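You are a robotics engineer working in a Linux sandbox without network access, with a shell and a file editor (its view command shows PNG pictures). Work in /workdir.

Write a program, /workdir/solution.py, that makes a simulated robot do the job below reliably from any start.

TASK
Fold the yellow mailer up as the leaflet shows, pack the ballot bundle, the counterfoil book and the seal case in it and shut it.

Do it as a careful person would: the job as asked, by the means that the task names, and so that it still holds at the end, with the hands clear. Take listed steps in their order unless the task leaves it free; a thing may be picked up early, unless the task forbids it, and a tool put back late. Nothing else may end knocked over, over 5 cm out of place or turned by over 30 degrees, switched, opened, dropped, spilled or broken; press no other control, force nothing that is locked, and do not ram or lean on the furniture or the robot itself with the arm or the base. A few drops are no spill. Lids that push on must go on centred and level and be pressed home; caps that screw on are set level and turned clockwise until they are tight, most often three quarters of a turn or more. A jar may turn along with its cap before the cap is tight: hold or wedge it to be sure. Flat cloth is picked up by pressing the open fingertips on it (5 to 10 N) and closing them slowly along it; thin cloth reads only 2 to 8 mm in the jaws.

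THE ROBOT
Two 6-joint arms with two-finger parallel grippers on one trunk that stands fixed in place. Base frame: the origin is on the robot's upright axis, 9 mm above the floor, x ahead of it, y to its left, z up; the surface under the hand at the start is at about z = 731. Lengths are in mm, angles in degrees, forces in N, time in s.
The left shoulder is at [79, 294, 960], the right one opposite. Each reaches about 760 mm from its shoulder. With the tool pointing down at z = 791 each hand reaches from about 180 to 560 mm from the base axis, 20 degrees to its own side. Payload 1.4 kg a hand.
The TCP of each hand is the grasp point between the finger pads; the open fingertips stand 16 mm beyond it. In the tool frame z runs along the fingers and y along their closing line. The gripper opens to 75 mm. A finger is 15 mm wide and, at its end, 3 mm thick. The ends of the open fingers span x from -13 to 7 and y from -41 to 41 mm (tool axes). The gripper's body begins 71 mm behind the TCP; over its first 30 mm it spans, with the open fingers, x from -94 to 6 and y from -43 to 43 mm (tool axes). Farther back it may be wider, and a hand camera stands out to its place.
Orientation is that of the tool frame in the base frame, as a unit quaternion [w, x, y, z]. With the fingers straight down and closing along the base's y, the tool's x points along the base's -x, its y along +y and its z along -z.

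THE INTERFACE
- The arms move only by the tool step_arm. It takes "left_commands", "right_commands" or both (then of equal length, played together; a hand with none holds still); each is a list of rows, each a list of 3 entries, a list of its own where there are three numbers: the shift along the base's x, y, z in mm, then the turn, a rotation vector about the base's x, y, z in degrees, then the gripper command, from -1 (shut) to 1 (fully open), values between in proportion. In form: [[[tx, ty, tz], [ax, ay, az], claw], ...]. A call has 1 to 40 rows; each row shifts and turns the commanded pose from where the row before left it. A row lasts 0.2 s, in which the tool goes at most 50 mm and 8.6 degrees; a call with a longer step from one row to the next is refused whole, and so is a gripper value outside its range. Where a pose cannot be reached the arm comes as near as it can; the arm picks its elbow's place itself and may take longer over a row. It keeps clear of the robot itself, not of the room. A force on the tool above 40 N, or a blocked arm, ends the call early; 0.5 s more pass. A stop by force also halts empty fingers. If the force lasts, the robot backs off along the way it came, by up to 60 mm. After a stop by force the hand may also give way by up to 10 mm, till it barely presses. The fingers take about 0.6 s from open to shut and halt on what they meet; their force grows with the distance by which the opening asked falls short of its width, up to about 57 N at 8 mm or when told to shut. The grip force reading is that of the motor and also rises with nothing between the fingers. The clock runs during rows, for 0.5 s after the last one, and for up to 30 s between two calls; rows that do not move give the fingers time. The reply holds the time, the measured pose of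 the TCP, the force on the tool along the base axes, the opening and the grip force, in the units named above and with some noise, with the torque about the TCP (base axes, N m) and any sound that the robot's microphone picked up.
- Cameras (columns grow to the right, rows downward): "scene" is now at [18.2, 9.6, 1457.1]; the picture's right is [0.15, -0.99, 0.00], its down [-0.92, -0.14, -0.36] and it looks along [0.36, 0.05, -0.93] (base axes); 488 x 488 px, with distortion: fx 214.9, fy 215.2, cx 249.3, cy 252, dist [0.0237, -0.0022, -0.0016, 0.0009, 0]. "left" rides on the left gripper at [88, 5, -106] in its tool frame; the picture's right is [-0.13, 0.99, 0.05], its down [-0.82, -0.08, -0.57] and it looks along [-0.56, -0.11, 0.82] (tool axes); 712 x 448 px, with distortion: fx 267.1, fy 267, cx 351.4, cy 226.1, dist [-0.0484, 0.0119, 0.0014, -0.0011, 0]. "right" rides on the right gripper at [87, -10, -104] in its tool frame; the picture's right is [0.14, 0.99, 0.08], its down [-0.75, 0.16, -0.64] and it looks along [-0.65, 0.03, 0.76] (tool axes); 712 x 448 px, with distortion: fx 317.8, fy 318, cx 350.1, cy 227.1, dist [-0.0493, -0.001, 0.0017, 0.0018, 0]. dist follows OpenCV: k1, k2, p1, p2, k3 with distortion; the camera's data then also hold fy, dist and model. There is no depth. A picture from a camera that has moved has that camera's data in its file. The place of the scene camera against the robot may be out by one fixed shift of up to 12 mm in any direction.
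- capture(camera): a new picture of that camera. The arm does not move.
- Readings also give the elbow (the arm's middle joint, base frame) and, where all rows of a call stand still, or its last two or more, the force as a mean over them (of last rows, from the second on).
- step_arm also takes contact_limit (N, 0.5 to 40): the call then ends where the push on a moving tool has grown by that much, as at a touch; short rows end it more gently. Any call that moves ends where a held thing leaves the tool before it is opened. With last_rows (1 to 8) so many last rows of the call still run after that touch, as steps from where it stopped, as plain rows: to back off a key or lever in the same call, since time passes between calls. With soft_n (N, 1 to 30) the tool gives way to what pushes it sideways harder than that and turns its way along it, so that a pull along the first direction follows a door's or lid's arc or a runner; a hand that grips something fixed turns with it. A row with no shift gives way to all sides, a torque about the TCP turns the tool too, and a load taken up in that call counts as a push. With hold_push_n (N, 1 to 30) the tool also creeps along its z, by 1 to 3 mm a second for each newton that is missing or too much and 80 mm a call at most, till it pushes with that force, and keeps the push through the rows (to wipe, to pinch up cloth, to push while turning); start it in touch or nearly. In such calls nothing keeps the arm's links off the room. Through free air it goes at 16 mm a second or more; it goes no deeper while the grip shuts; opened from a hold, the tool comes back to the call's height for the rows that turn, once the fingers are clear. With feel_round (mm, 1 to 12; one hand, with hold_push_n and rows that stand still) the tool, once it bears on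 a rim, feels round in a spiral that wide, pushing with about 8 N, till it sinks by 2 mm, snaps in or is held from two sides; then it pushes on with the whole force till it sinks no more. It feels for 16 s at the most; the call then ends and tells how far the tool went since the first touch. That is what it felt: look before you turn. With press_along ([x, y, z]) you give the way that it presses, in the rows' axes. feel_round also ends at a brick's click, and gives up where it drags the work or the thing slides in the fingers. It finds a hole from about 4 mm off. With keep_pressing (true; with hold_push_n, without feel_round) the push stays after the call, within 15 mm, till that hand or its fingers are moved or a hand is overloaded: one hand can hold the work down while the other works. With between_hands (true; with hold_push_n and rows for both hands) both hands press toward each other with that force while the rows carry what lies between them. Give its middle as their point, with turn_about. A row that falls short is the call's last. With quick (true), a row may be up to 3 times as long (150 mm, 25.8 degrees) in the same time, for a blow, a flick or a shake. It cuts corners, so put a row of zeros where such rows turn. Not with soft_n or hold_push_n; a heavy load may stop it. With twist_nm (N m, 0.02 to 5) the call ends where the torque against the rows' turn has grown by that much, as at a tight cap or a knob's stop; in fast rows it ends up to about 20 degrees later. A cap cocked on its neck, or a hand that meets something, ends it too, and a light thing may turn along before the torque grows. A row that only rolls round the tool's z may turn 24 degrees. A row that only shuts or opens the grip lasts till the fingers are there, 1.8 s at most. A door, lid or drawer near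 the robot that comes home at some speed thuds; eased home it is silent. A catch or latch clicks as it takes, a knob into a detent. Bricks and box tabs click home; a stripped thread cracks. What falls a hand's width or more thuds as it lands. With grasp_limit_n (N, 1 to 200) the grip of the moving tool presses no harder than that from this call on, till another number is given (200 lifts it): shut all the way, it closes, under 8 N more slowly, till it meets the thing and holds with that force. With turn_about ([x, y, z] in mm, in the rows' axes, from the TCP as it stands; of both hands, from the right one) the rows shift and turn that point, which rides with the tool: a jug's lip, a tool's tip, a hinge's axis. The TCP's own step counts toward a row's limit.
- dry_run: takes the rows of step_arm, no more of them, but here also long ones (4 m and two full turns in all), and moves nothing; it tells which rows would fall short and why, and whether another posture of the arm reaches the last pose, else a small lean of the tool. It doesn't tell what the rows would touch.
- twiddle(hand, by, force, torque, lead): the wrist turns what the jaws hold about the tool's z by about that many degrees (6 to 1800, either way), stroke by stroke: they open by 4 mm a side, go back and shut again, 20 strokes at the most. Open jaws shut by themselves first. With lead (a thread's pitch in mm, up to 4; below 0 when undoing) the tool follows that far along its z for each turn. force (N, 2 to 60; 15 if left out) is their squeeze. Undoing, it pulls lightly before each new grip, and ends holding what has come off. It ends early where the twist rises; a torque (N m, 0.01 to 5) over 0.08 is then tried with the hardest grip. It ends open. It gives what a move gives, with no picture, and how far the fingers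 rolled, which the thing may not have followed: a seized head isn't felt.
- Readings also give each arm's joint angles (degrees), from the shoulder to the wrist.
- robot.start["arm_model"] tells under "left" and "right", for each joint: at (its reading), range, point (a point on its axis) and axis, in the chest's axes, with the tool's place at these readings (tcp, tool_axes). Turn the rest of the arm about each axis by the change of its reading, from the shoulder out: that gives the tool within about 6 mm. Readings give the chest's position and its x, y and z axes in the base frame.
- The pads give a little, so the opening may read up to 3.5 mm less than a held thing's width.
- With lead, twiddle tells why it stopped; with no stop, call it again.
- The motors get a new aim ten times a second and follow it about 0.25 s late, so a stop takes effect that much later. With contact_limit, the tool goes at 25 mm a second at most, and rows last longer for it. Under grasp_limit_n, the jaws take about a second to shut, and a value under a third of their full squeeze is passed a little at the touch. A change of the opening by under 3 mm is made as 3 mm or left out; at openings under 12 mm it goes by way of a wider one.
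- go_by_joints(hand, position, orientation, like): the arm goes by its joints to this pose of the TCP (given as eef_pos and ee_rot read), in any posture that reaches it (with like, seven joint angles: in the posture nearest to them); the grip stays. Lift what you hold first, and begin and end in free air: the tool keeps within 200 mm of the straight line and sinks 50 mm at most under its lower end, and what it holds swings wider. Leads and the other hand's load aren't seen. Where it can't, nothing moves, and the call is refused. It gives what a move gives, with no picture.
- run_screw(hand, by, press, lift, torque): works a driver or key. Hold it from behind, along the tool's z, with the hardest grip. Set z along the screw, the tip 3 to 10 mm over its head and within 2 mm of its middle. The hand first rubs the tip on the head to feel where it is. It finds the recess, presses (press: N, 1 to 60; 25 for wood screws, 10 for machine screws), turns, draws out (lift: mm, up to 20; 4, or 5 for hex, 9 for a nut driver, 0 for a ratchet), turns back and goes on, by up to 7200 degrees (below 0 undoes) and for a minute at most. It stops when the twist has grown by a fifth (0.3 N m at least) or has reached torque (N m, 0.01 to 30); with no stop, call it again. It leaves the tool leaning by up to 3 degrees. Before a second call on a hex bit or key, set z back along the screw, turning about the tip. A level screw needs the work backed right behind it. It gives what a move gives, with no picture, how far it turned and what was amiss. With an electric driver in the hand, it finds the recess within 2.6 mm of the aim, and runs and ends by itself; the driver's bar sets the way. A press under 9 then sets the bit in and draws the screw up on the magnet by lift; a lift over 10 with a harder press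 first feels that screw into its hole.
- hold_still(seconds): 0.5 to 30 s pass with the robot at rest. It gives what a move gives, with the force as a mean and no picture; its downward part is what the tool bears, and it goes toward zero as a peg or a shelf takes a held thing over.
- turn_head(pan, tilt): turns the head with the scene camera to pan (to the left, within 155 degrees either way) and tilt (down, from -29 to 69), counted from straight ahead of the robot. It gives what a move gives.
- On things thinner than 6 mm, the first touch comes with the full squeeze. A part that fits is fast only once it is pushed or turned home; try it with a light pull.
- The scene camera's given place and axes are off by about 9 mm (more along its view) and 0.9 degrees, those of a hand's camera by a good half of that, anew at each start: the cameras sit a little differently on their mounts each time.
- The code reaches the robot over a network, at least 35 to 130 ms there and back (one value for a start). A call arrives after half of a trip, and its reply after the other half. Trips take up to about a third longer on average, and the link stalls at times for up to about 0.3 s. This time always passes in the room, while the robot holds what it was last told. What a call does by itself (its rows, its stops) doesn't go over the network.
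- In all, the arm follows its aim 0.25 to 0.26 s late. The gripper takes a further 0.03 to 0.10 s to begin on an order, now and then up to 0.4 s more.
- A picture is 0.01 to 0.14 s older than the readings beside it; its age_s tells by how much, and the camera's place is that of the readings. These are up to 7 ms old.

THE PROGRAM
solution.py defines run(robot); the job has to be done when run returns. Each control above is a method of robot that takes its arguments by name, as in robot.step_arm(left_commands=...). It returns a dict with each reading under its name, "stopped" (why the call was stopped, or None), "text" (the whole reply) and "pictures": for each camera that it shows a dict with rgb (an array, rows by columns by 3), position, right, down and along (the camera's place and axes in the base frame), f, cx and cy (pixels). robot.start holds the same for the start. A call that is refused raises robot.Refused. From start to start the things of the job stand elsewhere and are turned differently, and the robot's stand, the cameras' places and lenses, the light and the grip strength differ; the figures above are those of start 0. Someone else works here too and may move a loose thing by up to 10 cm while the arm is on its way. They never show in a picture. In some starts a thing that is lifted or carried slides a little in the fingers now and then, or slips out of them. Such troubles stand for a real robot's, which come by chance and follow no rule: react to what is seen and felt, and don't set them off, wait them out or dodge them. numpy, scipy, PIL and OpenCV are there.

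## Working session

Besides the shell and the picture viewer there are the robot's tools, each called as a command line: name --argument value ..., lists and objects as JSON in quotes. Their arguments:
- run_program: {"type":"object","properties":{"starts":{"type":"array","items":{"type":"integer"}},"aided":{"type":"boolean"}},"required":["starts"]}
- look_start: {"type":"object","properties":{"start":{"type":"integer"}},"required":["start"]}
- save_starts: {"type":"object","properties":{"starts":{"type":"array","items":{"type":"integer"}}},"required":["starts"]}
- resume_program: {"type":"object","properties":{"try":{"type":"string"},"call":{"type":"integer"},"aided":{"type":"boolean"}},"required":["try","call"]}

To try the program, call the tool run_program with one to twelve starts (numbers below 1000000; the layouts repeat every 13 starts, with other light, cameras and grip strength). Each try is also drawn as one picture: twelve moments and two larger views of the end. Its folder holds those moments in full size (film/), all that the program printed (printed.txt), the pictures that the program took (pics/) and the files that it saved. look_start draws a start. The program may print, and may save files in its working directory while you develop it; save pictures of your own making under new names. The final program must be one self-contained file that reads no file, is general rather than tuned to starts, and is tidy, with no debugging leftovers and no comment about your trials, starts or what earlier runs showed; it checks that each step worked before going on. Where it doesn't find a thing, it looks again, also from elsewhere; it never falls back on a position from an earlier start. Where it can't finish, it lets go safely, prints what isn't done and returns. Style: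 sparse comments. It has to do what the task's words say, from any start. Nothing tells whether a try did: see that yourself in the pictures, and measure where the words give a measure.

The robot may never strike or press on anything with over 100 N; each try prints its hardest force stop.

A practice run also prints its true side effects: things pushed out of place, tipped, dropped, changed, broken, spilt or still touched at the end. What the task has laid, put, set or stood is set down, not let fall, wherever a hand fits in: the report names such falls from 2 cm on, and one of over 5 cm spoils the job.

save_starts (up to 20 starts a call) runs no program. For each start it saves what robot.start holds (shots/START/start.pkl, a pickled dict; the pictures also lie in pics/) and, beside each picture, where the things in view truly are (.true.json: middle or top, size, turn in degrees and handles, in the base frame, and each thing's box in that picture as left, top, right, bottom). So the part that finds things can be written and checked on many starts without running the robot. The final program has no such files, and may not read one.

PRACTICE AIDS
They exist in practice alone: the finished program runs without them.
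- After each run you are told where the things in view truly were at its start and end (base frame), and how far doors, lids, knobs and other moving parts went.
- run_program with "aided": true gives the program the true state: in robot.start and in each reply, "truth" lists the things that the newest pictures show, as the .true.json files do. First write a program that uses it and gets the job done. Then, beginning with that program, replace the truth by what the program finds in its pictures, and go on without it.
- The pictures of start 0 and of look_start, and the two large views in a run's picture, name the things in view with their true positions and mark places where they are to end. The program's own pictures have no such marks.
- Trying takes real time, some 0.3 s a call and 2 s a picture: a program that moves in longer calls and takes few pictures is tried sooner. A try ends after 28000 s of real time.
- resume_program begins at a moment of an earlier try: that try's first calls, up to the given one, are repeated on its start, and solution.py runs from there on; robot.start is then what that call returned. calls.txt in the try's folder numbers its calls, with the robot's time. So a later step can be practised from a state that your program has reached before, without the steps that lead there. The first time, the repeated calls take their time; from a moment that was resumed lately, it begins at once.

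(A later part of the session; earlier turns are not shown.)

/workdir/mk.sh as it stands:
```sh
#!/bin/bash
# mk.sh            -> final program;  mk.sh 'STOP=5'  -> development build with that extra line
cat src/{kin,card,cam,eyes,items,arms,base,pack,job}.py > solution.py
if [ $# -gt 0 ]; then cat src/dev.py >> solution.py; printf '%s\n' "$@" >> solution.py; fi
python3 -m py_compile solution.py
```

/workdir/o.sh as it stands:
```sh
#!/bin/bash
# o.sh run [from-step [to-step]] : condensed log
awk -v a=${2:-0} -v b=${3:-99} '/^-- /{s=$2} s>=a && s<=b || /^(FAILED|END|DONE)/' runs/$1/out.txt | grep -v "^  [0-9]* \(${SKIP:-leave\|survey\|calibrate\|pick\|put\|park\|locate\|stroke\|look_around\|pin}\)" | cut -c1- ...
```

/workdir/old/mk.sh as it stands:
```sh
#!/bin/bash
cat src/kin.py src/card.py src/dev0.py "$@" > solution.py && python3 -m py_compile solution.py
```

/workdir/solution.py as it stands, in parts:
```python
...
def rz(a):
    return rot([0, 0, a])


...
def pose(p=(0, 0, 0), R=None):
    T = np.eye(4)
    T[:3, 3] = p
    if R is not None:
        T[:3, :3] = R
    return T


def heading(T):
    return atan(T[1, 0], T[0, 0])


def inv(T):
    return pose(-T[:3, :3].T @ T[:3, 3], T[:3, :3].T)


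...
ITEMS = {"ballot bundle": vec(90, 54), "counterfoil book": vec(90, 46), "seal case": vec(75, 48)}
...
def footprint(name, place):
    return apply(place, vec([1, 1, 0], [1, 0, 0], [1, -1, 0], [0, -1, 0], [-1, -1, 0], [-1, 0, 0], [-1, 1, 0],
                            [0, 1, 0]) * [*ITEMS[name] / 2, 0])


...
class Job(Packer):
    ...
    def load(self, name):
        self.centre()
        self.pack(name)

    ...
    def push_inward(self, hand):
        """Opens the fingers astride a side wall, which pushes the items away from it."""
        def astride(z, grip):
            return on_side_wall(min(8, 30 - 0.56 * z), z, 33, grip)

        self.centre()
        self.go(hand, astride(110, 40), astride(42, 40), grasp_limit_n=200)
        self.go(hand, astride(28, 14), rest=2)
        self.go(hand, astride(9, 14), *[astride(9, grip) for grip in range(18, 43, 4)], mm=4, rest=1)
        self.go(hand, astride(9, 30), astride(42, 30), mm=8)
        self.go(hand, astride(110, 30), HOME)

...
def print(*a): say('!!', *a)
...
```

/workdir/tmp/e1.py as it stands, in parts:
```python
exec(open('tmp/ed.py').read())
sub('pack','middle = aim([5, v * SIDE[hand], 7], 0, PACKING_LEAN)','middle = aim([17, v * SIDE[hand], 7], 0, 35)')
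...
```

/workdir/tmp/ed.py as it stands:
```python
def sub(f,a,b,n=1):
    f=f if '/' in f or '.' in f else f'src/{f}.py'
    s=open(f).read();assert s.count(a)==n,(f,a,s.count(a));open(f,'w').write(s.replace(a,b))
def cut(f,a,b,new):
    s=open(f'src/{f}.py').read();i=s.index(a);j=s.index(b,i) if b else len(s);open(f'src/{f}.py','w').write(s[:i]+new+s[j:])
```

resume_program --try "088_start42" --call 385 --aided true

```text
start 42: the program ran to its end; ended at 731 s after 20 calls; force stops 0; side effects: none; picture: runs/114_start42/film.png
truly, at the start (base frame, mm): yellow mailer middle [409.0, -86.0, 744.0], turned -80.0 degrees; ballot bundle middle [350.0, 406.0, 750.0], turned 54.0 degrees; yellow mailer inside top [413.0, -85.0, 745.0], turned -80.0 degrees; counterfoil book middle [287.0, -505.0, 750.0], turned 94.0 degrees; seal case middle [588.0, 281.0, 750.0], turned 7.0 degrees; yellow mailer right front ear middle [332.0, -236.0, 744.0], turned to -0.0 degrees (shut 90.0, open 0.0); yellow mailer right outer wall middle [433.0, -229.0, 744.0], turned to -0.0 degrees (shut 90.0, open 0.0); yellow mailer right wall top middle [440.0, -268.0, 744.0], turned to 0.0 degrees (shut 90.0, open 0.0); yellow mailer front wall middle [308.0, -103.0, 744.0], turned to 0.0 degrees (shut 90.0, open 0.0); yellow mailer right inner wall middle [447.0, -307.0, 744.0], turned to 0.0 degrees (shut 90.0, open 0.0); yellow mailer right back ear middle [532.0, -202.0, 744.0], turned to 0.0 degrees (shut 90.0, open 0.0); yellow mailer back wall middle [511.0, -68.0, 744.0], turned to -0.0 degrees (shut 90.0, open 0.0); yellow mailer left front ear middle [286.0, 30.0, 744.0], turned to -0.0 degrees (shut 90.0, open 0.0); yellow mailer right lid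 wing middle [632.0, -174.0, 744.0], turned to 0.0 degrees (shut 90.0, open 0.0); yellow mailer left outer wall middle [384.0, 57.0, 744.0], turned to 0.0 degrees (shut 90.0, open 0.0); yellow mailer lid middle [610.0, -51.0, 744.0], turned to -0.0 degrees (shut 90.0, open 0.0)
truly, at the end (base frame, mm): yellow mailer middle [411.0, -3.0, 744.0], turned -89.0 degrees; ballot bundle middle [430.0, 46.0, 753.0], turned 2.0 degrees; yellow mailer inside top [415.0, -3.0, 745.0], turned -89.0 degrees; counterfoil book middle [431.0, -63.0, 753.0], turned 178.0 degrees; seal case middle [426.0, -9.0, 753.0], turned 4.0 degrees; yellow mailer right wall top middle [414.0, -108.0, 817.0], turned to 85.8 degrees (shut 90.0, open 0.0); yellow mailer right front ear middle [377.0, -109.0, 779.0], turned to 89.6 degrees (shut 90.0, open 0.0); yellow mailer left wall top middle [409.0, 102.0, 818.0], turned to 79.0 degrees (shut 90.0, open 0.0); yellow mailer left lid wing middle [466.0, 122.0, 882.0], turned to 18.0 degrees (shut 90.0, open 0.0); yellow mailer right lid wing middle [480.0, -126.0, 883.0], turned to 1.4 degrees (shut 90.0, open 0.0); yellow mailer right outer wall middle [414.0, -111.0, 781.0], turned to 89.6 degrees (shut 90.0, open 0.0); yellow mailer left front ear middle [372.0, 101.0, 779.0], turned to 89.6 degrees (shut 90.0, open 0.0); yellow mailer right inner wall middle [414.0, -104.0, 781.0], turned to 93.6 degrees (shut 90.0, open 0.0); yellow mailer left outer wall middle [409.0, 106.0, 781.0], turned to 89.7 degrees (shut 90.0, open 0.0); yellow mailer left inner wall middle [409.0, 99.0, 782.0], turned to 100.3 degrees (shut 90.0, open 0.0); yellow mailer left back ear middle [445.0, 103.0, 779.0], turned to 89.6 degrees (shut 90.0, open 0.0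)
truly, parts that move: yellow mailer right front ear turns from 90 (shut) to 0 (open) degrees: -0 at the start, -73.2 to 172 on the way, 89.6 at the end; yellow mailer right outer wall turns from 90 (shut) to 0 (open) degrees: -0 at the start, -0 to 90.4 on the way, 89.6 at the end; yellow mailer right wall top turns from 90 (shut) to 0 (open) degrees: 0 at the start, -0.3 to 95 on the way, 85.8 at the end; yellow mailer front wall turns from 90 (shut) to 0 (open) degrees: 0 at the start, 0 to 160 on the way, 89.4 at the end; yellow mailer right inner wall turns from 90 (shut) to 0 (open) degrees: 0 at the start, 0 to 109.4 on the way, 93.6 at the end; yellow mailer right back ear turns from 90 (shut) to 0 (open) degrees: 0 at the start, -29.1 to 166.2 on the way, 89.6 at the end; yellow mailer back wall turns from 90 (shut) to 0 (open) degrees: -0 at the start, -0.9 to 149.3 on the way, 90 at the end; yellow mailer left front ear turns from 90 (shut) to 0 (open) degrees: -0 at the start, -73.2 to 171.9 on the way, 89.6 at the end
```

resume_program --try "098_start109" --call 370 --aided true

```text
start 109: the program ran to its end; ended at 753 s after 30 calls; force stops 0; side effects: none; picture: runs/115_start109/film.png
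truly, at the start (base frame, mm): yellow mailer middle [403.0, -46.0, 740.0], turned -87.0 degrees; ballot bundle middle [501.0, 243.0, 746.0], turned -57.0 degrees; yellow mailer inside top [407.0, -45.0, 741.0], turned -87.0 degrees; counterfoil book middle [681.0, 256.0, 746.0], turned 109.0 degrees; seal case middle [340.0, -484.0, 746.0], turned 71.0 degrees; yellow mailer right front ear middle [308.0, -186.0, 740.0], turned to -0.0 degrees (shut 90.0, open 0.0); yellow mailer right outer wall middle [410.0, -190.0, 740.0], turned to 0.0 degrees (shut 90.0, open 0.0); yellow mailer front wall middle [300.0, -51.0, 740.0], turned to 0.0 degrees (shut 90.0, open 0.0); yellow mailer right wall top middle [412.0, -230.0, 740.0], turned to 0.0 degrees (shut 90.0, open 0.0); yellow mailer right inner wall middle [414.0, -270.0, 740.0], turned to 0.0 degrees (shut 90.0, open 0.0); yellow mailer right back ear middle [511.0, -175.0, 740.0], turned to 0.0 degrees (shut 90.0, open 0.0); yellow mailer back wall middle [506.0, -40.0, 740.0], turned to -0.0 degrees (shut 90.0, open 0.0); yellow mailer left front ear middle [295.0, 84.0, 740.0], turned to -0.0 degrees (shut 90.0, open 0.0); yellow mailer left outer wall middle [396.0, 99.0, 740.0], turned to 0.0 degrees (shut 90.0, open 0.0); yellow mailer left inner wall middle [392.0, 178.0, 740.0], turned to 0.0 degrees (shut 90.0, open 0.0); yellow mailer right lid wing middle [614.0, -160.0, 740.0], turned to 0.0 degrees (shut 90.0, open 0.0)
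truly, at the end (base frame, mm): yellow mailer middle [420.0, 9.0, 740.0], turned -89.0 degrees; ballot bundle middle [425.0, 62.0, 749.0], turned 3.0 degrees; yellow mailer inside top [424.0, 9.0, 741.0], turned -89.0 degrees; counterfoil book middle [434.0, -53.0, 749.0], turned -176.0 degrees; seal case middle [427.0, 1.0, 749.0], turned 180.0 degrees; yellow mailer left wall top middle [418.0, 114.0, 813.0], turned to 82.9 degrees (shut 90.0, open 0.0); yellow mailer left lid wing middle [477.0, 133.0, 879.0], turned to 18.8 degrees (shut 90.0, open 0.0); yellow mailer right wall top middle [422.0, -97.0, 813.0], turned to 90.1 degrees (shut 90.0, open 0.0); yellow mailer left front ear middle [381.0, 113.0, 776.0], turned to 89.6 degrees (shut 90.0, open 0.0); yellow mailer left outer wall middle [418.0, 117.0, 777.0], turned to 89.7 degrees (shut 90.0, open 0.0); yellow mailer right front ear middle [385.0, -97.0, 776.0], turned to 89.6 degrees (shut 90.0, open 0.0); yellow mailer right lid wing middle [490.0, -115.0, 879.0], turned to 1.3 degrees (shut 90.0, open 0.0); yellow mailer left inner wall middle [418.0, 110.0, 778.0], turned to 96.4 degrees (shut 90.0, open 0.0); yellow mailer right outer wall middle [422.0, -100.0, 777.0], turned to 89.6 degrees (shut 90.0, open 0.0); yellow mailer right inner wall middle [422.0, -93.0, 777.0], turned to 89.4 degrees (shut 90.0, open 0.0); yellow mailer left back ear middle [455.0, 114.0, 776.0], turned to 89.6 degrees (shut 90.0, open 0.0)
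truly, parts that move: yellow mailer right front ear turns from 90 (shut) to 0 (open) degrees: -0 at the start, -72.5 to 172 on the way, 89.6 at the end; yellow mailer right outer wall turns from 90 (shut) to 0 (open) degrees: 0 at the start, 0 to 90.3 on the way, 89.6 at the end; yellow mailer front wall turns from 90 (shut) to 0 (open) degrees: 0 at the start, 0 to 159.8 on the way, 89.2 at the end; yellow mailer right wall top turns from 90 (shut) to 0 (open) degrees: 0 at the start, -0.3 to 94.3 on the way, 90.1 at the end; yellow mailer right inner wall turns from 90 (shut) to 0 (open) degrees: 0 at the start, 0 to 106.8 on the way, 89.4 at the end; yellow mailer right back ear turns from 90 (shut) to 0 (open) degrees: 0 at the start, -28.7 to 167.4 on the way, 89.6 at the end; yellow mailer back wall turns from 90 (shut) to 0 (open) degrees: -0 at the start, -1 to 149.3 on the way, 89.2 at the end; yellow mailer left front ear turns from 90 (shut) to 0 (open) degrees: -0 at the start, -72.5 to 172 on the way, 89.6 at the end
```

```bash
cd /workdir && for r in $(ls runs | tail -2); do echo $r; ./o.sh $r 15 16 | head -40; done; python - <<'E'
import sys,glob,pickle; sys.path.insert(0,'.')
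from solution import *
import builtins
for f in sorted(glob.glob('runs/*/marks.pkl'))[-2:]:
    for m in pickle.load(open(f,'rb')):
        t=m['truth']; B=pose(t['yellow mailer']['centre'],rz(t['yellow mailer']['yaw']+90)); o=[]
        for n in ITEMS:
            P=inv(B)@pose(t[n]['centre'],rz(t[n]['yaw'])); o.append(f"{n[0]}[{P[0,3]:3.0f} {P[1,3]:3.0f} {(heading(P)+90)%180-90:3.0f}] {abs(footprint(n,P)[:,1]).max():.0f}")
        builtins.print(f,m['next'],*o)
E
```

```text
114_start42
-- 16 make room for the wings
  386 push_inward l[-32 105 110]e[-1 -2 2]F[-1 2 -1]g40 box[-1 0 0] f=89 b=90 lfe=90 lbe=90 lo=90 lt=79 li=100 lw=18 rfe=90 rt=86
  387 push_inward l[6 105 42]e[-1 1 0]F[-2 1 1]g40 box[-1 0 0] 
  388 push_inward l[8 105 28]e[-3 -1 -1]F[0 0 1]g14 box[-1 0 0] 
  389 push_inward l[8 105 9]e[-1 0 3]F[-3 0 7]g14 box[-1 0 0] 
  390 push_inward l[8 105 9]e[-1 -1 3]F[-1 1 5]g18 box[-1 0 0] 
  391 push_inward l[8 105 9]e[0 -2 3]F[-2 0 6]g22 box[-1 1 0] 
  392 push_inward l[8 105 9]e[0 -2 3]F[-2 0 5]g26 box[-1 1 0] 
  393 push_inward l[8 105 9]e[1 -3 3]F[-2 -1 5]g29 box[-2 1 -1] 
  394 push_inward l[8 105 9]e[1 -3 3]F[-2 -1 4]g34 box[-2 2 -1] 
  395 push_inward l[8 105 9]e[2 -3 3]F[-1 0 6]g38 box[-2 2 -1] 
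  396 push_inward l[8 105 9]e[2 -3 3]F[-2 1 5]g42 box[-2 2 -1] 
  397 push_inward l[8 105 9]e[2 -2 3]F[-1 0 7]g30 box[-1 -1 -1] 
  398 push_inward l[6 105 42]e[1 0 0]F[0 1 -2]g29 box[-1 -1 -1] 
  399 push_inward l[-32 105 110]e[0 2 -3]F[1 0 -2]g29 box[-1 -1 -1] 
  400 push_inward l[-56 258 130]e[1 0 -3]F[-2 -1 0]g0 box[-1 -1 -1] rbe=90 ro=90 ri=94
 * 404 see 0.97 [417 -6 1] box[-1 0 0] lt=90/79 li=90/100 rt=90/86
== 16 call 405 t=731
DONE
END f=89 b=90 lfe=90 lbe=90 lo=90 lt=79 li=100 lw=18 rfe=90 rbe=90 ro=90 rt=86 ri=94 wall 27
115_start109
-- 15 pack the seal case
 * 370 spot scene seal case False [339 -479 69] err [10 4 -2] [(0.0, 'scene')]
 * 374 spot right seal case True [332 -493 72] err [-6 6 1] [(0.1, 'left'), (0.96, 'right'), (0.8, 'scene')]
 * 375 spot scene seal case True [337 -479 72] err [9 5 1] [(0.82, 'scene')]
  376 spread r[22 4 57]e[1 1 3]F[-3 2 1]g0 box[1 1 0] b=89
  377 spread r[22 4 7]e[-1 2 0]F[-1 0 1]g0 box[1 1 0] 
  378 spread r[22 4 7]e[0 1 -1]F[0 -1 0]g51 box[1 1 0] 
  379 spread r[-70 252 134]e[-1 2 0]F[-1 -1 0]g0 box[1 1 0] 
 * 381 spot right seal case True [333 -493 72] err [-6 5 1] [(0.95, 'right')]
  386 pack r[-23 254 110]e[-2 0 -1]F[-1 1 0]g48 box[1 1 0] 
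 * 388 see 0.98 [416 3 1] box[0 1 0] lt=90/83 li=90/96
  389 pack r[-8 4 105]e[-1 0 0]F[0 1 0]g48 box[0 1 0] 
  394 pack r[-70 252 134]e[0 0 1]F[0 0 0]g6 box[0 1 0] 
 * 398 see 0.99 [416 3 1] box[0 1 0] lt=90/83 li=90/96
 * 398 spot scene seal case True [432 5 3] err [-8 -9 3] [(0.5, 'scene')]
== 15 call 399 t=752
-- 16 make room for the wings
== 16 call 400 t=753
DONE
END f=89 b=89 lfe=90 lbe=90 lo=90 lt=83 li=96 lw=19 rfe=90 rbe=90 ro=90 rt=90 ri=89 wall 51
runs/114_start42/marks.pkl 17 b[ 20  49   1] 76 c[ 19 -60  -3] 86 s[ 15  -6   3] 32
runs/115_start109/marks.pkl 16 b[  6  53   2] 81 c[ 13 -62   3] 88 s[  7  -8  -1] 33
runs/115_start109/marks.pkl 17 b[  6  53   2] 81 c[ 13 -62   3] 88 s[  7  -8  -1] 33
```

```bash
cd /workdir && cat > tmp/e.py <<'E'
exec(open('tmp/ed.py').read())
sub('job','range(18, 43, 4)','range(18, 39, 4)')
E
python tmp/e.py && ./mk.sh && awk 'length>120' solution.py; cp solution.py old/solution_116.py; ./mk.sh 'STOP=99'; df -h . | tail -1; du -sh runs
```

```text
/dev/vda        252G   25G   57G  31% /
21G	runs
```

run_program --starts '[500,501,502,503,504,505,506,507,508,509,510,511]' --aided true

```text
start 500: the program ran to its end; ended at 924 s after 466 calls; force stops 0; side effects: none; picture: runs/116_start500/film.png
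truly, at the start (base frame, mm): yellow mailer middle [305.0, -95.0, 751.0], turned -77.0 degrees; ballot bundle middle [440.0, 167.0, 757.0], turned -73.0 degrees; yellow mailer inside top [309.0, -94.0, 752.0], turned -77.0 degrees; counterfoil book middle [233.0, 263.0, 757.0], turned -50.0 degrees; seal case middle [394.0, -409.0, 757.0], turned -104.0 degrees; yellow mailer left wall top middle [264.0, 86.0, 751.0], turned to 0.0 degrees (shut 90.0, open 0.0); yellow mailer left back ear middle [374.0, 60.0, 751.0], turned to 0.0 degrees (shut 90.0, open 0.0); yellow mailer left outer wall middle [273.0, 47.0, 751.0], turned to 0.0 degrees (shut 90.0, open 0.0); yellow mailer left inner wall middle [256.0, 124.0, 751.0], turned to 0.0 degrees (shut 90.0, open 0.0); yellow mailer left lid wing middle [478.0, 72.0, 751.0], turned to 0.0 degrees (shut 90.0, open 0.0); yellow mailer left front ear middle [176.0, 15.0, 751.0], turned to -0.0 degrees (shut 90.0, open 0.0); yellow mailer back wall middle [406.0, -72.0, 751.0], turned to -0.0 degrees (shut 90.0, open 0.0); yellow mailer right outer wall middle [337.0, -236.0, 751.0], turned to -0.0 degrees (shut 90.0, open 0.0); yellow mailer front wall middle [205.0, -117.0, 751.0], turned to 0.0 degrees (shut 90.0, open 0.0); yellow mailer right front ear middle [236.0, -249.0, 751.0], turned to -0.0 degrees (shut 90.0, open 0.0); yellow mailer right wall top middle [346.0, -275.0, 751.0], turned to 0.0 degrees (shut 90.0, open 0.0)
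truly, at the end (base frame, mm): yellow mailer middle [428.0, 7.0, 751.0], turned -87.0 degrees; yellow mailer left wall top middle [423.0, 112.0, 824.0], turned to 89.6 degrees (shut 90.0, open 0.0); yellow mailer left front ear middle [386.0, 110.0, 786.0], turned to 89.6 degrees (shut 90.0, open 0.0); yellow mailer right wall top middle [434.0, -98.0, 824.0], turned to 90.5 degrees (shut 90.0, open 0.0); yellow mailer left outer wall middle [422.0, 115.0, 788.0], turned to 89.6 degrees (shut 90.0, open 0.0); yellow mailer left inner wall middle [423.0, 108.0, 788.0], turned to 89.8 degrees (shut 90.0, open 0.0); yellow mailer left lid wing middle [424.0, 102.0, 794.0], turned to 93.0 degrees (shut 90.0, open 0.0); yellow mailer right outer wall middle [435.0, -101.0, 788.0], turned to 89.6 degrees (shut 90.0, open 0.0); yellow mailer right inner wall middle [434.0, -94.0, 788.0], turned to 89.0 degrees (shut 90.0, open 0.0); yellow mailer right lid wing middle [435.0, -87.0, 794.0], turned to 94.9 degrees (shut 90.0, open 0.0); yellow mailer lid middle [429.0, 7.0, 822.0], turned to 91.1 degrees (shut 90.0, open 0.0); yellow mailer front wall middle [362.0, 3.0, 787.0], turned to 89.4 degrees (shut 90.0, open 0.0); yellow mailer tuck flap middle [365.0, 3.0, 786.0], turned to 88.5 degrees (shut 90.0, open 0.0); leaflet middle [701.0, -457.0, 882.0], turned -91.0 degrees
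truly, parts that move: yellow mailer left wall top turns from 90 (shut) to 0 (open) degrees: 0 at the start, -0.1 to 92.7 on the way, 89.6 at the end; yellow mailer left back ear turns from 90 (shut) to 0 (open) degrees: 0 at the start, -29.1 to 155 on the way, 89.6 at the end; yellow mailer left outer wall turns from 90 (shut) to 0 (open) degrees: 0 at the start, 0 to 90.4 on the way, 89.6 at the end; yellow mailer left inner wall turns from 90 (shut) to 0 (open) degrees: 0 at the start, 0 to 112.1 on the way, 89.8 at the end; yellow mailer left lid wing turns from 90 (shut) to 0 (open) degrees: 0 at the start, 0 to 169.4 on the way, 93 at the end; yellow mailer left front ear turns from 90 (shut) to 0 (open) degrees: -0 at the start, -72.6 to 171.9 on the way, 89.6 at the end; yellow mailer back wall turns from 90 (shut) to 0 (open) degrees: -0 at the start, -0.9 to 149.3 on the way, 90.9 at the end; yellow mailer right outer wall turns from 90 (shut) to 0 (open) degrees: -0 at the start, -0 to 90.4 on the way, 89.6 at the end

start 501: the program ran to its end; ended at 939 s after 489 calls; force stops 0; side effects: none; picture: runs/116_start501/film.png
truly, at the start (base frame, mm): yellow mailer middle [408.0, 133.0, 743.0], turned -112.0 degrees; ballot bundle middle [374.0, -290.0, 749.0], turned 0.0 degrees; yellow mailer inside top [411.0, 132.0, 744.0], turned -112.0 degrees; counterfoil book middle [297.0, 485.0, 749.0], turned 135.0 degrees; seal case middle [449.0, 475.0, 749.0], turned -91.0 degrees; yellow mailer right wall top middle [338.0, -38.0, 743.0], turned to 0.0 degrees (shut 90.0, open 0.0); yellow mailer right inner wall middle [323.0, -74.0, 743.0], turned to 0.0 degrees (shut 90.0, open 0.0); yellow mailer right front ear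 middle [262.0, 47.0, 743.0], turned to -0.0 degrees (shut 90.0, open 0.0); yellow mailer right outer wall middle [353.0, -1.0, 743.0], turned to -0.0 degrees (shut 90.0, open 0.0); yellow mailer left front ear middle [365.0, 297.0, 743.0], turned to -0.0 degrees (shut 90.0, open 0.0); yellow mailer left wall top middle [478.0, 304.0, 743.0], turned to 0.0 degrees (shut 90.0, open 0.0); yellow mailer left inner wall middle [492.0, 341.0, 743.0], turned to 0.0 degrees (shut 90.0, open 0.0); yellow mailer left outer wall middle [462.0, 267.0, 743.0], turned to 0.0 degrees (shut 90.0, open 0.0); yellow mailer right back ear middle [451.0, -30.0, 743.0], turned to 0.0 degrees (shut 90.0, open 0.0); yellow mailer front wall middle [312.0, 172.0, 743.0], turned to 0.0 degrees (shut 90.0, open 0.0); yellow mailer back wall middle [503.0, 94.0, 743.0], turned to -0.0 degrees (shut 90.0, open 0.0)
truly, at the end (base frame, mm): yellow mailer middle [408.0, -3.0, 743.0], turned -87.0 degrees; yellow mailer right wall top middle [414.0, -108.0, 816.0], turned to 89.4 degrees (shut 90.0, open 0.0); yellow mailer left wall top middle [402.0, 102.0, 816.0], turned to 90.4 degrees (shut 90.0, open 0.0); yellow mailer right front ear middle [377.0, -110.0, 778.0], turned to 89.6 degrees (shut 90.0, open 0.0); yellow mailer right outer wall middle [414.0, -111.0, 780.0], turned to 89.6 degrees (shut 90.0, open 0.0); yellow mailer left front ear middle [365.0, 100.0, 778.0], turned to 89.6 degrees (shut 90.0, open 0.0); yellow mailer right inner wall middle [413.0, -104.0, 780.0], turned to 90.0 degrees (shut 90.0, open 0.0); yellow mailer left outer wall middle [402.0, 105.0, 780.0], turned to 89.6 degrees (shut 90.0, open 0.0); yellow mailer right lid wing middle [414.0, -98.0, 786.0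], turned to 93.0 degrees (shut 90.0, open 0.0); yellow mailer left inner wall middle [402.0, 98.0, 780.0], turned to 89.0 degrees (shut 90.0, open 0.0); yellow mailer left lid wing middle [403.0, 92.0, 786.0], turned to 93.6 degrees (shut 90.0, open 0.0); yellow mailer lid middle [408.0, -3.0, 814.0], turned to 91.0 degrees (shut 90.0, open 0.0); yellow mailer front wall middle [341.0, -7.0, 779.0], turned to 89.3 degrees (shut 90.0, open 0.0); yellow mailer tuck flap middle [344.0, -6.0, 778.0], turned to 88.7 degrees (shut 90.0, open 0.0); yellow mailer back wall middle [474.0, 1.0, 780.0], turned to 91.0 degrees (shut 90.0, open 0.0); leaflet middle [759.0, -312.0, 874.0], turned -92.0 degrees
truly, parts that move: yellow mailer right wall top turns from 90 (shut) to 0 (open) degrees: 0 at the start, -0.3 to 95 on the way, 89.4 at the end; yellow mailer right inner wall turns from 90 (shut) to 0 (open) degrees: 0 at the start, 0 to 109.4 on the way, 90 at the end; yellow mailer right front ear turns from 90 (shut) to 0 (open) degrees: -0 at the start, -74.8 to 172 on the way, 89.6 at the end; yellow mailer right outer wall turns from 90 (shut) to 0 (open) degrees: -0 at the start, -0 to 90.3 on the way, 89.6 at the end; yellow mailer left front ear turns from 90 (shut) to 0 (open) degrees: -0 at the start, -74.8 to 172 on the way, 89.6 at the end; yellow mailer left wall top turns from 90 (shut) to 0 (open) degrees: 0 at the start, -0.1 to 92.6 on the way, 90.4 at the end; yellow mailer left inner wall turns from 90 (shut) to 0 (open) degrees: 0 at the start, 0 to 110 on the way, 89 at the end; yellow mailer left outer wall turns from 90 (shut) to 0 (open) degrees: 0 at the start, 0 to 90.4 on the way, 89.6 at the end

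start 502: the program ran to its end; ended at 958 s after 504 calls; force stops 0; side effects: none; picture: runs/116_start502/film.png
truly, at the start (base frame, mm): yellow mailer middle [413.0, 3.0, 744.0], turned -59.0 degrees; ballot bundle middle [379.0, -323.0, 751.0], turned -178.0 degrees; yellow mailer inside top [416.0, 5.0, 746.0], turned -59.0 degrees; counterfoil book middle [446.0, 327.0, 751.0], turned 106.0 degrees; seal case middle [653.0, 295.0, 751.0], turned 177.0 degrees; yellow mailer front wall middle [325.0, -51.0, 744.0], turned to 0.0 degrees (shut 90.0, open 0.0); yellow mailer left inner wall middle [297.0, 194.0, 744.0], turned to 0.0 degrees (shut 90.0, open 0.0); yellow mailer left wall top middle [317.0, 161.0, 744.0], turned to 0.0 degrees (shut 90.0, open 0.0); yellow mailer left outer wall middle [338.0, 127.0, 744.0], turned to 0.0 degrees (shut 90.0, open 0.0); yellow mailer left back ear middle [430.0, 171.0, 744.0], turned to 0.0 degrees (shut 90.0, open 0.0); yellow mailer right front ear middle [396.0, -166.0, 744.0], turned to -0.0 degrees (shut 90.0, open 0.0); yellow mailer left front ear middle [256.0, 66.0, 744.0], turned to -0.0 degrees (shut 90.0, open 0.0); yellow mailer right outer wall middle [488.0, -122.0, 744.0], turned to 0.0 degrees (shut 90.0, open 0.0); yellow mailer left lid wing middle [524.0, 215.0, 744.0], turned to 0.0 degrees (shut 90.0, open 0.0); yellow mailer right wall top middle [509.0, -156.0, 744.0], turned to 0.0 degrees (shut 90.0, open 0.0); yellow mailer back wall middle [501.0, 56.0, 744.0], turned to -0.0 degrees (shut 90.0, open 0.0)
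truly, at the end (base frame, mm): yellow mailer middle [406.0, -4.0, 744.0], turned -87.0 degrees; yellow mailer right wall top middle [411.0, -109.0, 817.0], turned to 90.4 degrees (shut 90.0, open 0.0); yellow mailer left wall top middle [402.0, 101.0, 817.0], turned to 88.9 degrees (shut 90.0, open 0.0); yellow mailer right front ear middle [374.0, -111.0, 780.0], turned to 89.6 degrees (shut 90.0, open 0.0); yellow mailer left front ear middle [365.0, 99.0, 780.0], turned to 89.6 degrees (shut 90.0, open 0.0); yellow mailer right outer wall middle [411.0, -113.0, 781.0], turned to 89.6 degrees (shut 90.0, open 0.0); yellow mailer left outer wall middle [401.0, 104.0, 781.0], turned to 89.6 degrees (shut 90.0, open 0.0); yellow mailer right inner wall middle [411.0, -106.0, 781.0], turned to 89.0 degrees (shut 90.0, open 0.0); yellow mailer right lid wing middle [411.0, -100.0, 787.0], turned to 92.2 degrees (shut 90.0, open 0.0); yellow mailer left inner wall middle [402.0, 97.0, 781.0], turned to 90.5 degrees (shut 90.0, open 0.0); yellow mailer left lid wing middle [402.0, 91.0, 787.0], turned to 93.1 degrees (shut 90.0, open 0.0); yellow mailer front wall middle [339.0, -7.0, 780.0], turned to 89.3 degrees (shut 90.0, open 0.0); yellow mailer lid middle [406.0, -4.0, 815.0], turned to 91.0 degrees (shut 90.0, open 0.0); yellow mailer tuck flap middle [342.0, -7.0, 779.0], turned to 88.7 degrees (shut 90.0, open 0.0); yellow mailer back wall middle [472.0, -1.0, 781.0], turned to 91.0 degrees (shut 90.0, open 0.0); leaflet middle [735.0, -372.0, 875.0], turned -91.0 degrees
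truly, parts that move: yellow mailer front wall turns from 90 (shut) to 0 (open) degrees: 0 at the start, 0 to 159.6 on the way, 89.3 at the end; yellow mailer left inner wall turns from 90 (shut) to 0 (open) degrees: 0 at the start, 0 to 117.1 on the way, 90.5 at the end; yellow mailer left wall top turns from 90 (shut) to 0 (open) degrees: 0 at the start, -0.2 to 91.8 on the way, 88.9 at the end; yellow mailer left outer wall turns from 90 (shut) to 0 (open) degrees: 0 at the start, 0 to 90.4 on the way, 89.6 at the end; yellow mailer left back ear turns from 90 (shut) to 0 (open) degrees: 0 at the start, -28.4 to 156 on the way, 89.9 at the end; yellow mailer right front ear turns from 90 (shut) to 0 (open) degrees: -0 at the start, -71.8 to 171.9 on the way, 89.6 at the end; yellow mailer left front ear turns from 90 (shut) to 0 (open) degrees: -0 at the start, -71.8 to 171.7 on the way, 89.6 at the end; yellow mailer right outer wall turns from 90 (shut) to 0 (open) degrees: 0 at the start, 0 to 90.3 on the way, 89.6 at the end

start 503: the program ran to its end; ended at 1072 s after 579 calls; force stops 0; side effects: none; picture: runs/116_start503/film.png
truly, at the start (base frame, mm): yellow mailer middle [422.0, -108.0, 736.0], turned 27.0 degrees; ballot bundle middle [462.0, 487.0, 742.0], turned -72.0 degrees; yellow mailer inside top [420.0, -105.0, 737.0], turned 27.0 degrees; counterfoil book middle [482.0, -340.0, 742.0], turned -23.0 degrees; seal case middle [609.0, 348.0, 742.0], turned -116.0 degrees; yellow mailer left outer wall middle [292.0, -173.0, 736.0], turned to -0.0 degrees (shut 90.0, open 0.0); yellow mailer left front ear middle [346.0, -259.0, 736.0], turned to -0.0 degrees (shut 90.0, open 0.0); yellow mailer left wall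 top middle [256.0, -191.0, 736.0], turned to 0.0 degrees (shut 90.0, open 0.0); yellow mailer front wall middle [468.0, -200.0, 736.0], turned to 0.0 degrees (shut 90.0, open 0.0); yellow mailer left back ear middle [255.0, -78.0, 736.0], turned to 0.0 degrees (shut 90.0, open 0.0); yellow mailer back wall middle [376.0, -16.0, 736.0], turned to -0.0 degrees (shut 90.0, open 0.0); yellow mailer left inner wall middle [221.0, -208.0, 736.0], turned to 0.0 degrees (shut 90.0, open 0.0); yellow mailer right outer wall middle [551.0, -43.0, 736.0], turned to 0.0 degrees (shut 90.0, open 0.0); yellow mailer left lid wing middle [219.0, 20.0, 736.0], turned to 0.0 degrees (shut 90.0, open 0.0); yellow mailer right front ear middle [588.0, -139.0, 736.0], turned to -0.0 degrees (shut 90.0, open 0.0); yellow mailer lid middle [330.0, 75.0, 736.0], turned to -0.0 degrees (shut 90.0, open 0.0)
truly, at the end (base frame, mm): yellow mailer middle [410.0, -5.0, 736.0], turned -86.0 degrees; yellow mailer left wall top middle [402.0, 99.0, 809.0], turned to 89.2 degrees (shut 90.0, open 0.0); yellow mailer right wall top middle [417.0, -110.0, 809.0], turned to 91.1 degrees (shut 90.0, open 0.0); yellow mailer right front ear middle [380.0, -113.0, 771.0], turned to 89.6 degrees (shut 90.0, open 0.0); yellow mailer left front ear middle [366.0, 97.0, 771.0], turned to 89.6 degrees (shut 90.0, open 0.0); yellow mailer left outer wall middle [402.0, 103.0, 773.0], turned to 89.6 degrees (shut 90.0, open 0.0); yellow mailer right outer wall middle [417.0, -114.0, 773.0], turned to 89.6 degrees (shut 90.0, open 0.0); yellow mailer left inner wall middle [403.0, 96.0, 773.0], turned to 90.2 degrees (shut 90.0, open 0.0); yellow mailer right inner wall middle [417.0, -107.0, 773.0], turned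 to 88.3 degrees (shut 90.0, open 0.0); yellow mailer left lid wing middle [404.0, 90.0, 779.0], turned to 93.1 degrees (shut 90.0, open 0.0); yellow mailer right lid wing middle [417.0, -101.0, 779.0], turned to 92.5 degrees (shut 90.0, open 0.0); yellow mailer front wall middle [343.0, -10.0, 772.0], turned to 89.3 degrees (shut 90.0, open 0.0); yellow mailer lid middle [410.0, -5.0, 806.0], turned to 91.0 degrees (shut 90.0, open 0.0); yellow mailer tuck flap middle [346.0, -10.0, 771.0], turned to 88.7 degrees (shut 90.0, open 0.0); yellow mailer back wall middle [475.0, -1.0, 772.0], turned to 91.0 degrees (shut 90.0, open 0.0); leaflet middle [782.0, -374.0, 867.0], turned -96.0 degrees
truly, parts that move: yellow mailer left outer wall turns from 90 (shut) to 0 (open) degrees: -0 at the start, -0 to 90.4 on the way, 89.6 at the end; yellow mailer left front ear turns from 90 (shut) to 0 (open) degrees: -0 at the start, -71.1 to 171.9 on the way, 89.6 at the end; yellow mailer left wall top turns from 90 (shut) to 0 (open) degrees: 0 at the start, -0.2 to 91.8 on the way, 89.2 at the end; yellow mailer front wall turns from 90 (shut) to 0 (open) degrees: 0 at the start, 0 to 159.4 on the way, 89.3 at the end; yellow mailer left back ear turns from 90 (shut) to 0 (open) degrees: 0 at the start, -29.9 to 159.9 on the way, 89.6 at the end; yellow mailer back wall turns from 90 (shut) to 0 (open) degrees: -0 at the start, -0.8 to 149.5 on the way, 91 at the end; yellow mailer left inner wall turns from 90 (shut) to 0 (open) degrees: 0 at the start, 0 to 114.3 on the way, 90.2 at the end; yellow mailer right outer wall turns from 90 (shut) to 0 (open) degrees: 0 at the start, 0 to 90.3 on the way, 89.6 at the end

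start 504: the program ran to its end; ended at 501 s after 311 calls; force stops 0; side effects: none; picture: runs/116_start504/film.png
truly, at the start (base frame, mm): yellow mailer middle [423.0, 74.0, 746.0], turned 138.0 degrees; ballot bundle middle [580.0, 318.0, 752.0], turned 157.0 degrees; yellow mailer inside top [420.0, 71.0, 747.0], turned 138.0 degrees; counterfoil book middle [425.0, -389.0, 752.0], turned -175.0 degrees; seal case middle [436.0, 374.0, 752.0], turned 131.0 degrees; yellow mailer lid middle [285.0, -77.0, 746.0], turned to -0.0 degrees (shut 90.0, open 0.0); yellow mailer right lid wing middle [193.0, 6.0, 746.0], turned to 0.0 degrees (shut 90.0, open 0.0); yellow mailer back wall middle [353.0, -2.0, 746.0], turned to -0.0 degrees (shut 90.0, open 0.0); yellow mailer tuck flap middle [220.0, -150.0, 746.0], turned to -0.0 degrees (shut 90.0, open 0.0); yellow mailer right back ear middle [254.0, 90.0, 746.0], turned to 0.0 degrees (shut 90.0, open 0.0); yellow mailer left lid wing middle [377.0, -161.0, 746.0], turned to 0.0 degrees (shut 90.0, open 0.0); yellow mailer left back ear middle [455.0, -92.0, 746.0], turned to 0.0 degrees (shut 90.0, open 0.0); yellow mailer right outer wall middle [315.0, 172.0, 746.0], turned to -0.0 degrees (shut 90.0, open 0.0); yellow mailer right wall top middle [286.0, 198.0, 746.0], turned to 0.0 degrees (shut 90.0, open 0.0); yellow mailer left outer wall middle [530.0, -23.0, 746.0], turned to -0.0 degrees (shut 90.0, open 0.0); yellow mailer right inner wall middle [256.0, 225.0, 746.0], turned to 0.0 degrees (shut 90.0, open 0.0)
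truly, at the end (base frame, mm): yellow mailer middle [401.0, 1.0, 746.0], turned -93.0 degrees; ballot bundle middle [618.0, 360.0, 752.0], turned -173.0 degrees; yellow mailer inside top [405.0, 1.0, 747.0], turned -93.0 degrees; counterfoil book middle [425.0, -389.0, 752.0], turned -175.0 degrees; seal case middle [500.0, 399.0, 752.0], turned -167.0 degrees; yellow mailer right inner wall middle [391.0, -223.0, 746.0], turned to 0.0 degrees (shut 90.0, open 0.0); yellow mailer left inner wall middle [412.0, 225.0, 746.0], turned to 0.1 degrees (shut 90.0, open 0.0); yellow mailer left front ear middle [324.0, 140.0, 777.0], turned to -1.2 degrees (shut 90.0, open 0.0); yellow mailer right wall top middle [393.0, -184.0, 746.0], turned to -0.1 degrees (shut 90.0, open 0.0); yellow mailer left wall top middle [410.0, 186.0, 746.0], turned to -0.1 degrees (shut 90.0, open 0.0); yellow mailer right front ear middle [312.0, -130.0, 777.0], turned to -1.2 degrees (shut 90.0, open 0.0); yellow mailer left outer wall middle [408.0, 146.0, 746.0], turned to 0.0 degrees (shut 90.0, open 0.0); yellow mailer right outer wall middle [395.0, -144.0, 746.0], turned to 0.0 degrees (shut 90.0, open 0.0); yellow mailer right back ear middle [497.0, -139.0, 746.0], turned to 0.0 degrees (shut 90.0, open 0.0); yellow mailer left back ear middle [509.0, 131.0, 746.0], turned to 0.0 degrees (shut 90.0, open 0.0); yellow mailer front wall middle [318.0, 5.0, 778.0], turned to 61.8 degrees (shut 90.0, open 0.0)
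truly, parts that move: yellow mailer lid turns from 90 (shut) to 0 (open) degrees: -0 at the start, -0 to 2.7 on the way, 0 at the end; yellow mailer right lid wing turns from 90 (shut) to 0 (open) degrees: 0 at the start, 0 to 0.1 on the way, 0.1 at the end; yellow mailer back wall turns from 90 (shut) to 0 (open) degrees: -0 at the start, -0.8 to 7.2 on the way, -0 at the end; yellow mailer tuck flap turns from 90 (shut) to 0 (open) degrees: -0 at the start, -0 to -0 on the way, 0 at the end; yellow mailer right back ear turns from 90 (shut) to 0 (open) degrees: 0 at the start, 0 to 0.1 on the way, 0 at the end; yellow mailer left lid wing turns from 90 (shut) to 0 (open) degrees: 0 at the start, 0 to 26.5 on the way, 12.7 at the end; yellow mailer left back ear turns from 90 (shut) to 0 (open) degrees: 0 at the start, 0 to 0 on the way, 0 at the end; yellow mailer right outer wall turns from 90 (shut) to 0 (open) degrees: -0 at the start, -0 to 1.7 on the way, 0 at the end

start 505: the program ran to its end; ended at 1016 s after 537 calls; force stops 0; side effects: none; picture: runs/116_start505/film.png
truly, at the start (base frame, mm): yellow mailer middle [418.0, 143.0, 750.0], turned -169.0 degrees; ballot bundle middle [547.0, 353.0, 757.0], turned -20.0 degrees; yellow mailer inside top [419.0, 139.0, 752.0], turned -169.0 degrees; counterfoil book middle [367.0, -268.0, 757.0], turned -141.0 degrees; seal case middle [372.0, 339.0, 757.0], turned 107.0 degrees; yellow mailer right back ear middle [305.0, 18.0, 750.0], turned to 0.0 degrees (shut 90.0, open 0.0); yellow mailer right lid wing middle [335.0, -82.0, 750.0], turned to 0.0 degrees (shut 90.0, open 0.0); yellow mailer right wall top middle [237.0, 108.0, 750.0], turned to 0.0 degrees (shut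 90.0, open 0.0); yellow mailer right outer wall middle [276.0, 115.0, 750.0], turned to -0.0 degrees (shut 90.0, open 0.0); yellow mailer right front ear middle [266.0, 217.0, 750.0], turned to -0.0 degrees (shut 90.0, open 0.0); yellow mailer right inner wall middle [198.0, 100.0, 750.0], turned to 0.0 degrees (shut 90.0, open 0.0); yellow mailer front wall middle [398.0, 244.0, 750.0], turned to 0.0 degrees (shut 90.0, open 0.0); yellow mailer back wall middle [438.0, 42.0, 750.0], turned to -0.0 degrees (shut 90.0, open 0.0); yellow mailer lid middle [457.0, -57.0, 750.0], turned to 0.0 degrees (shut 90.0, open 0.0); yellow mailer tuck flap middle [476.0, -153.0, 750.0], turned to -0.0 degrees (shut 90.0, open 0.0); yellow mailer left front ear middle [531.0, 269.0, 750.0], turned to -0.0 degrees (shut 90.0, open 0.0)
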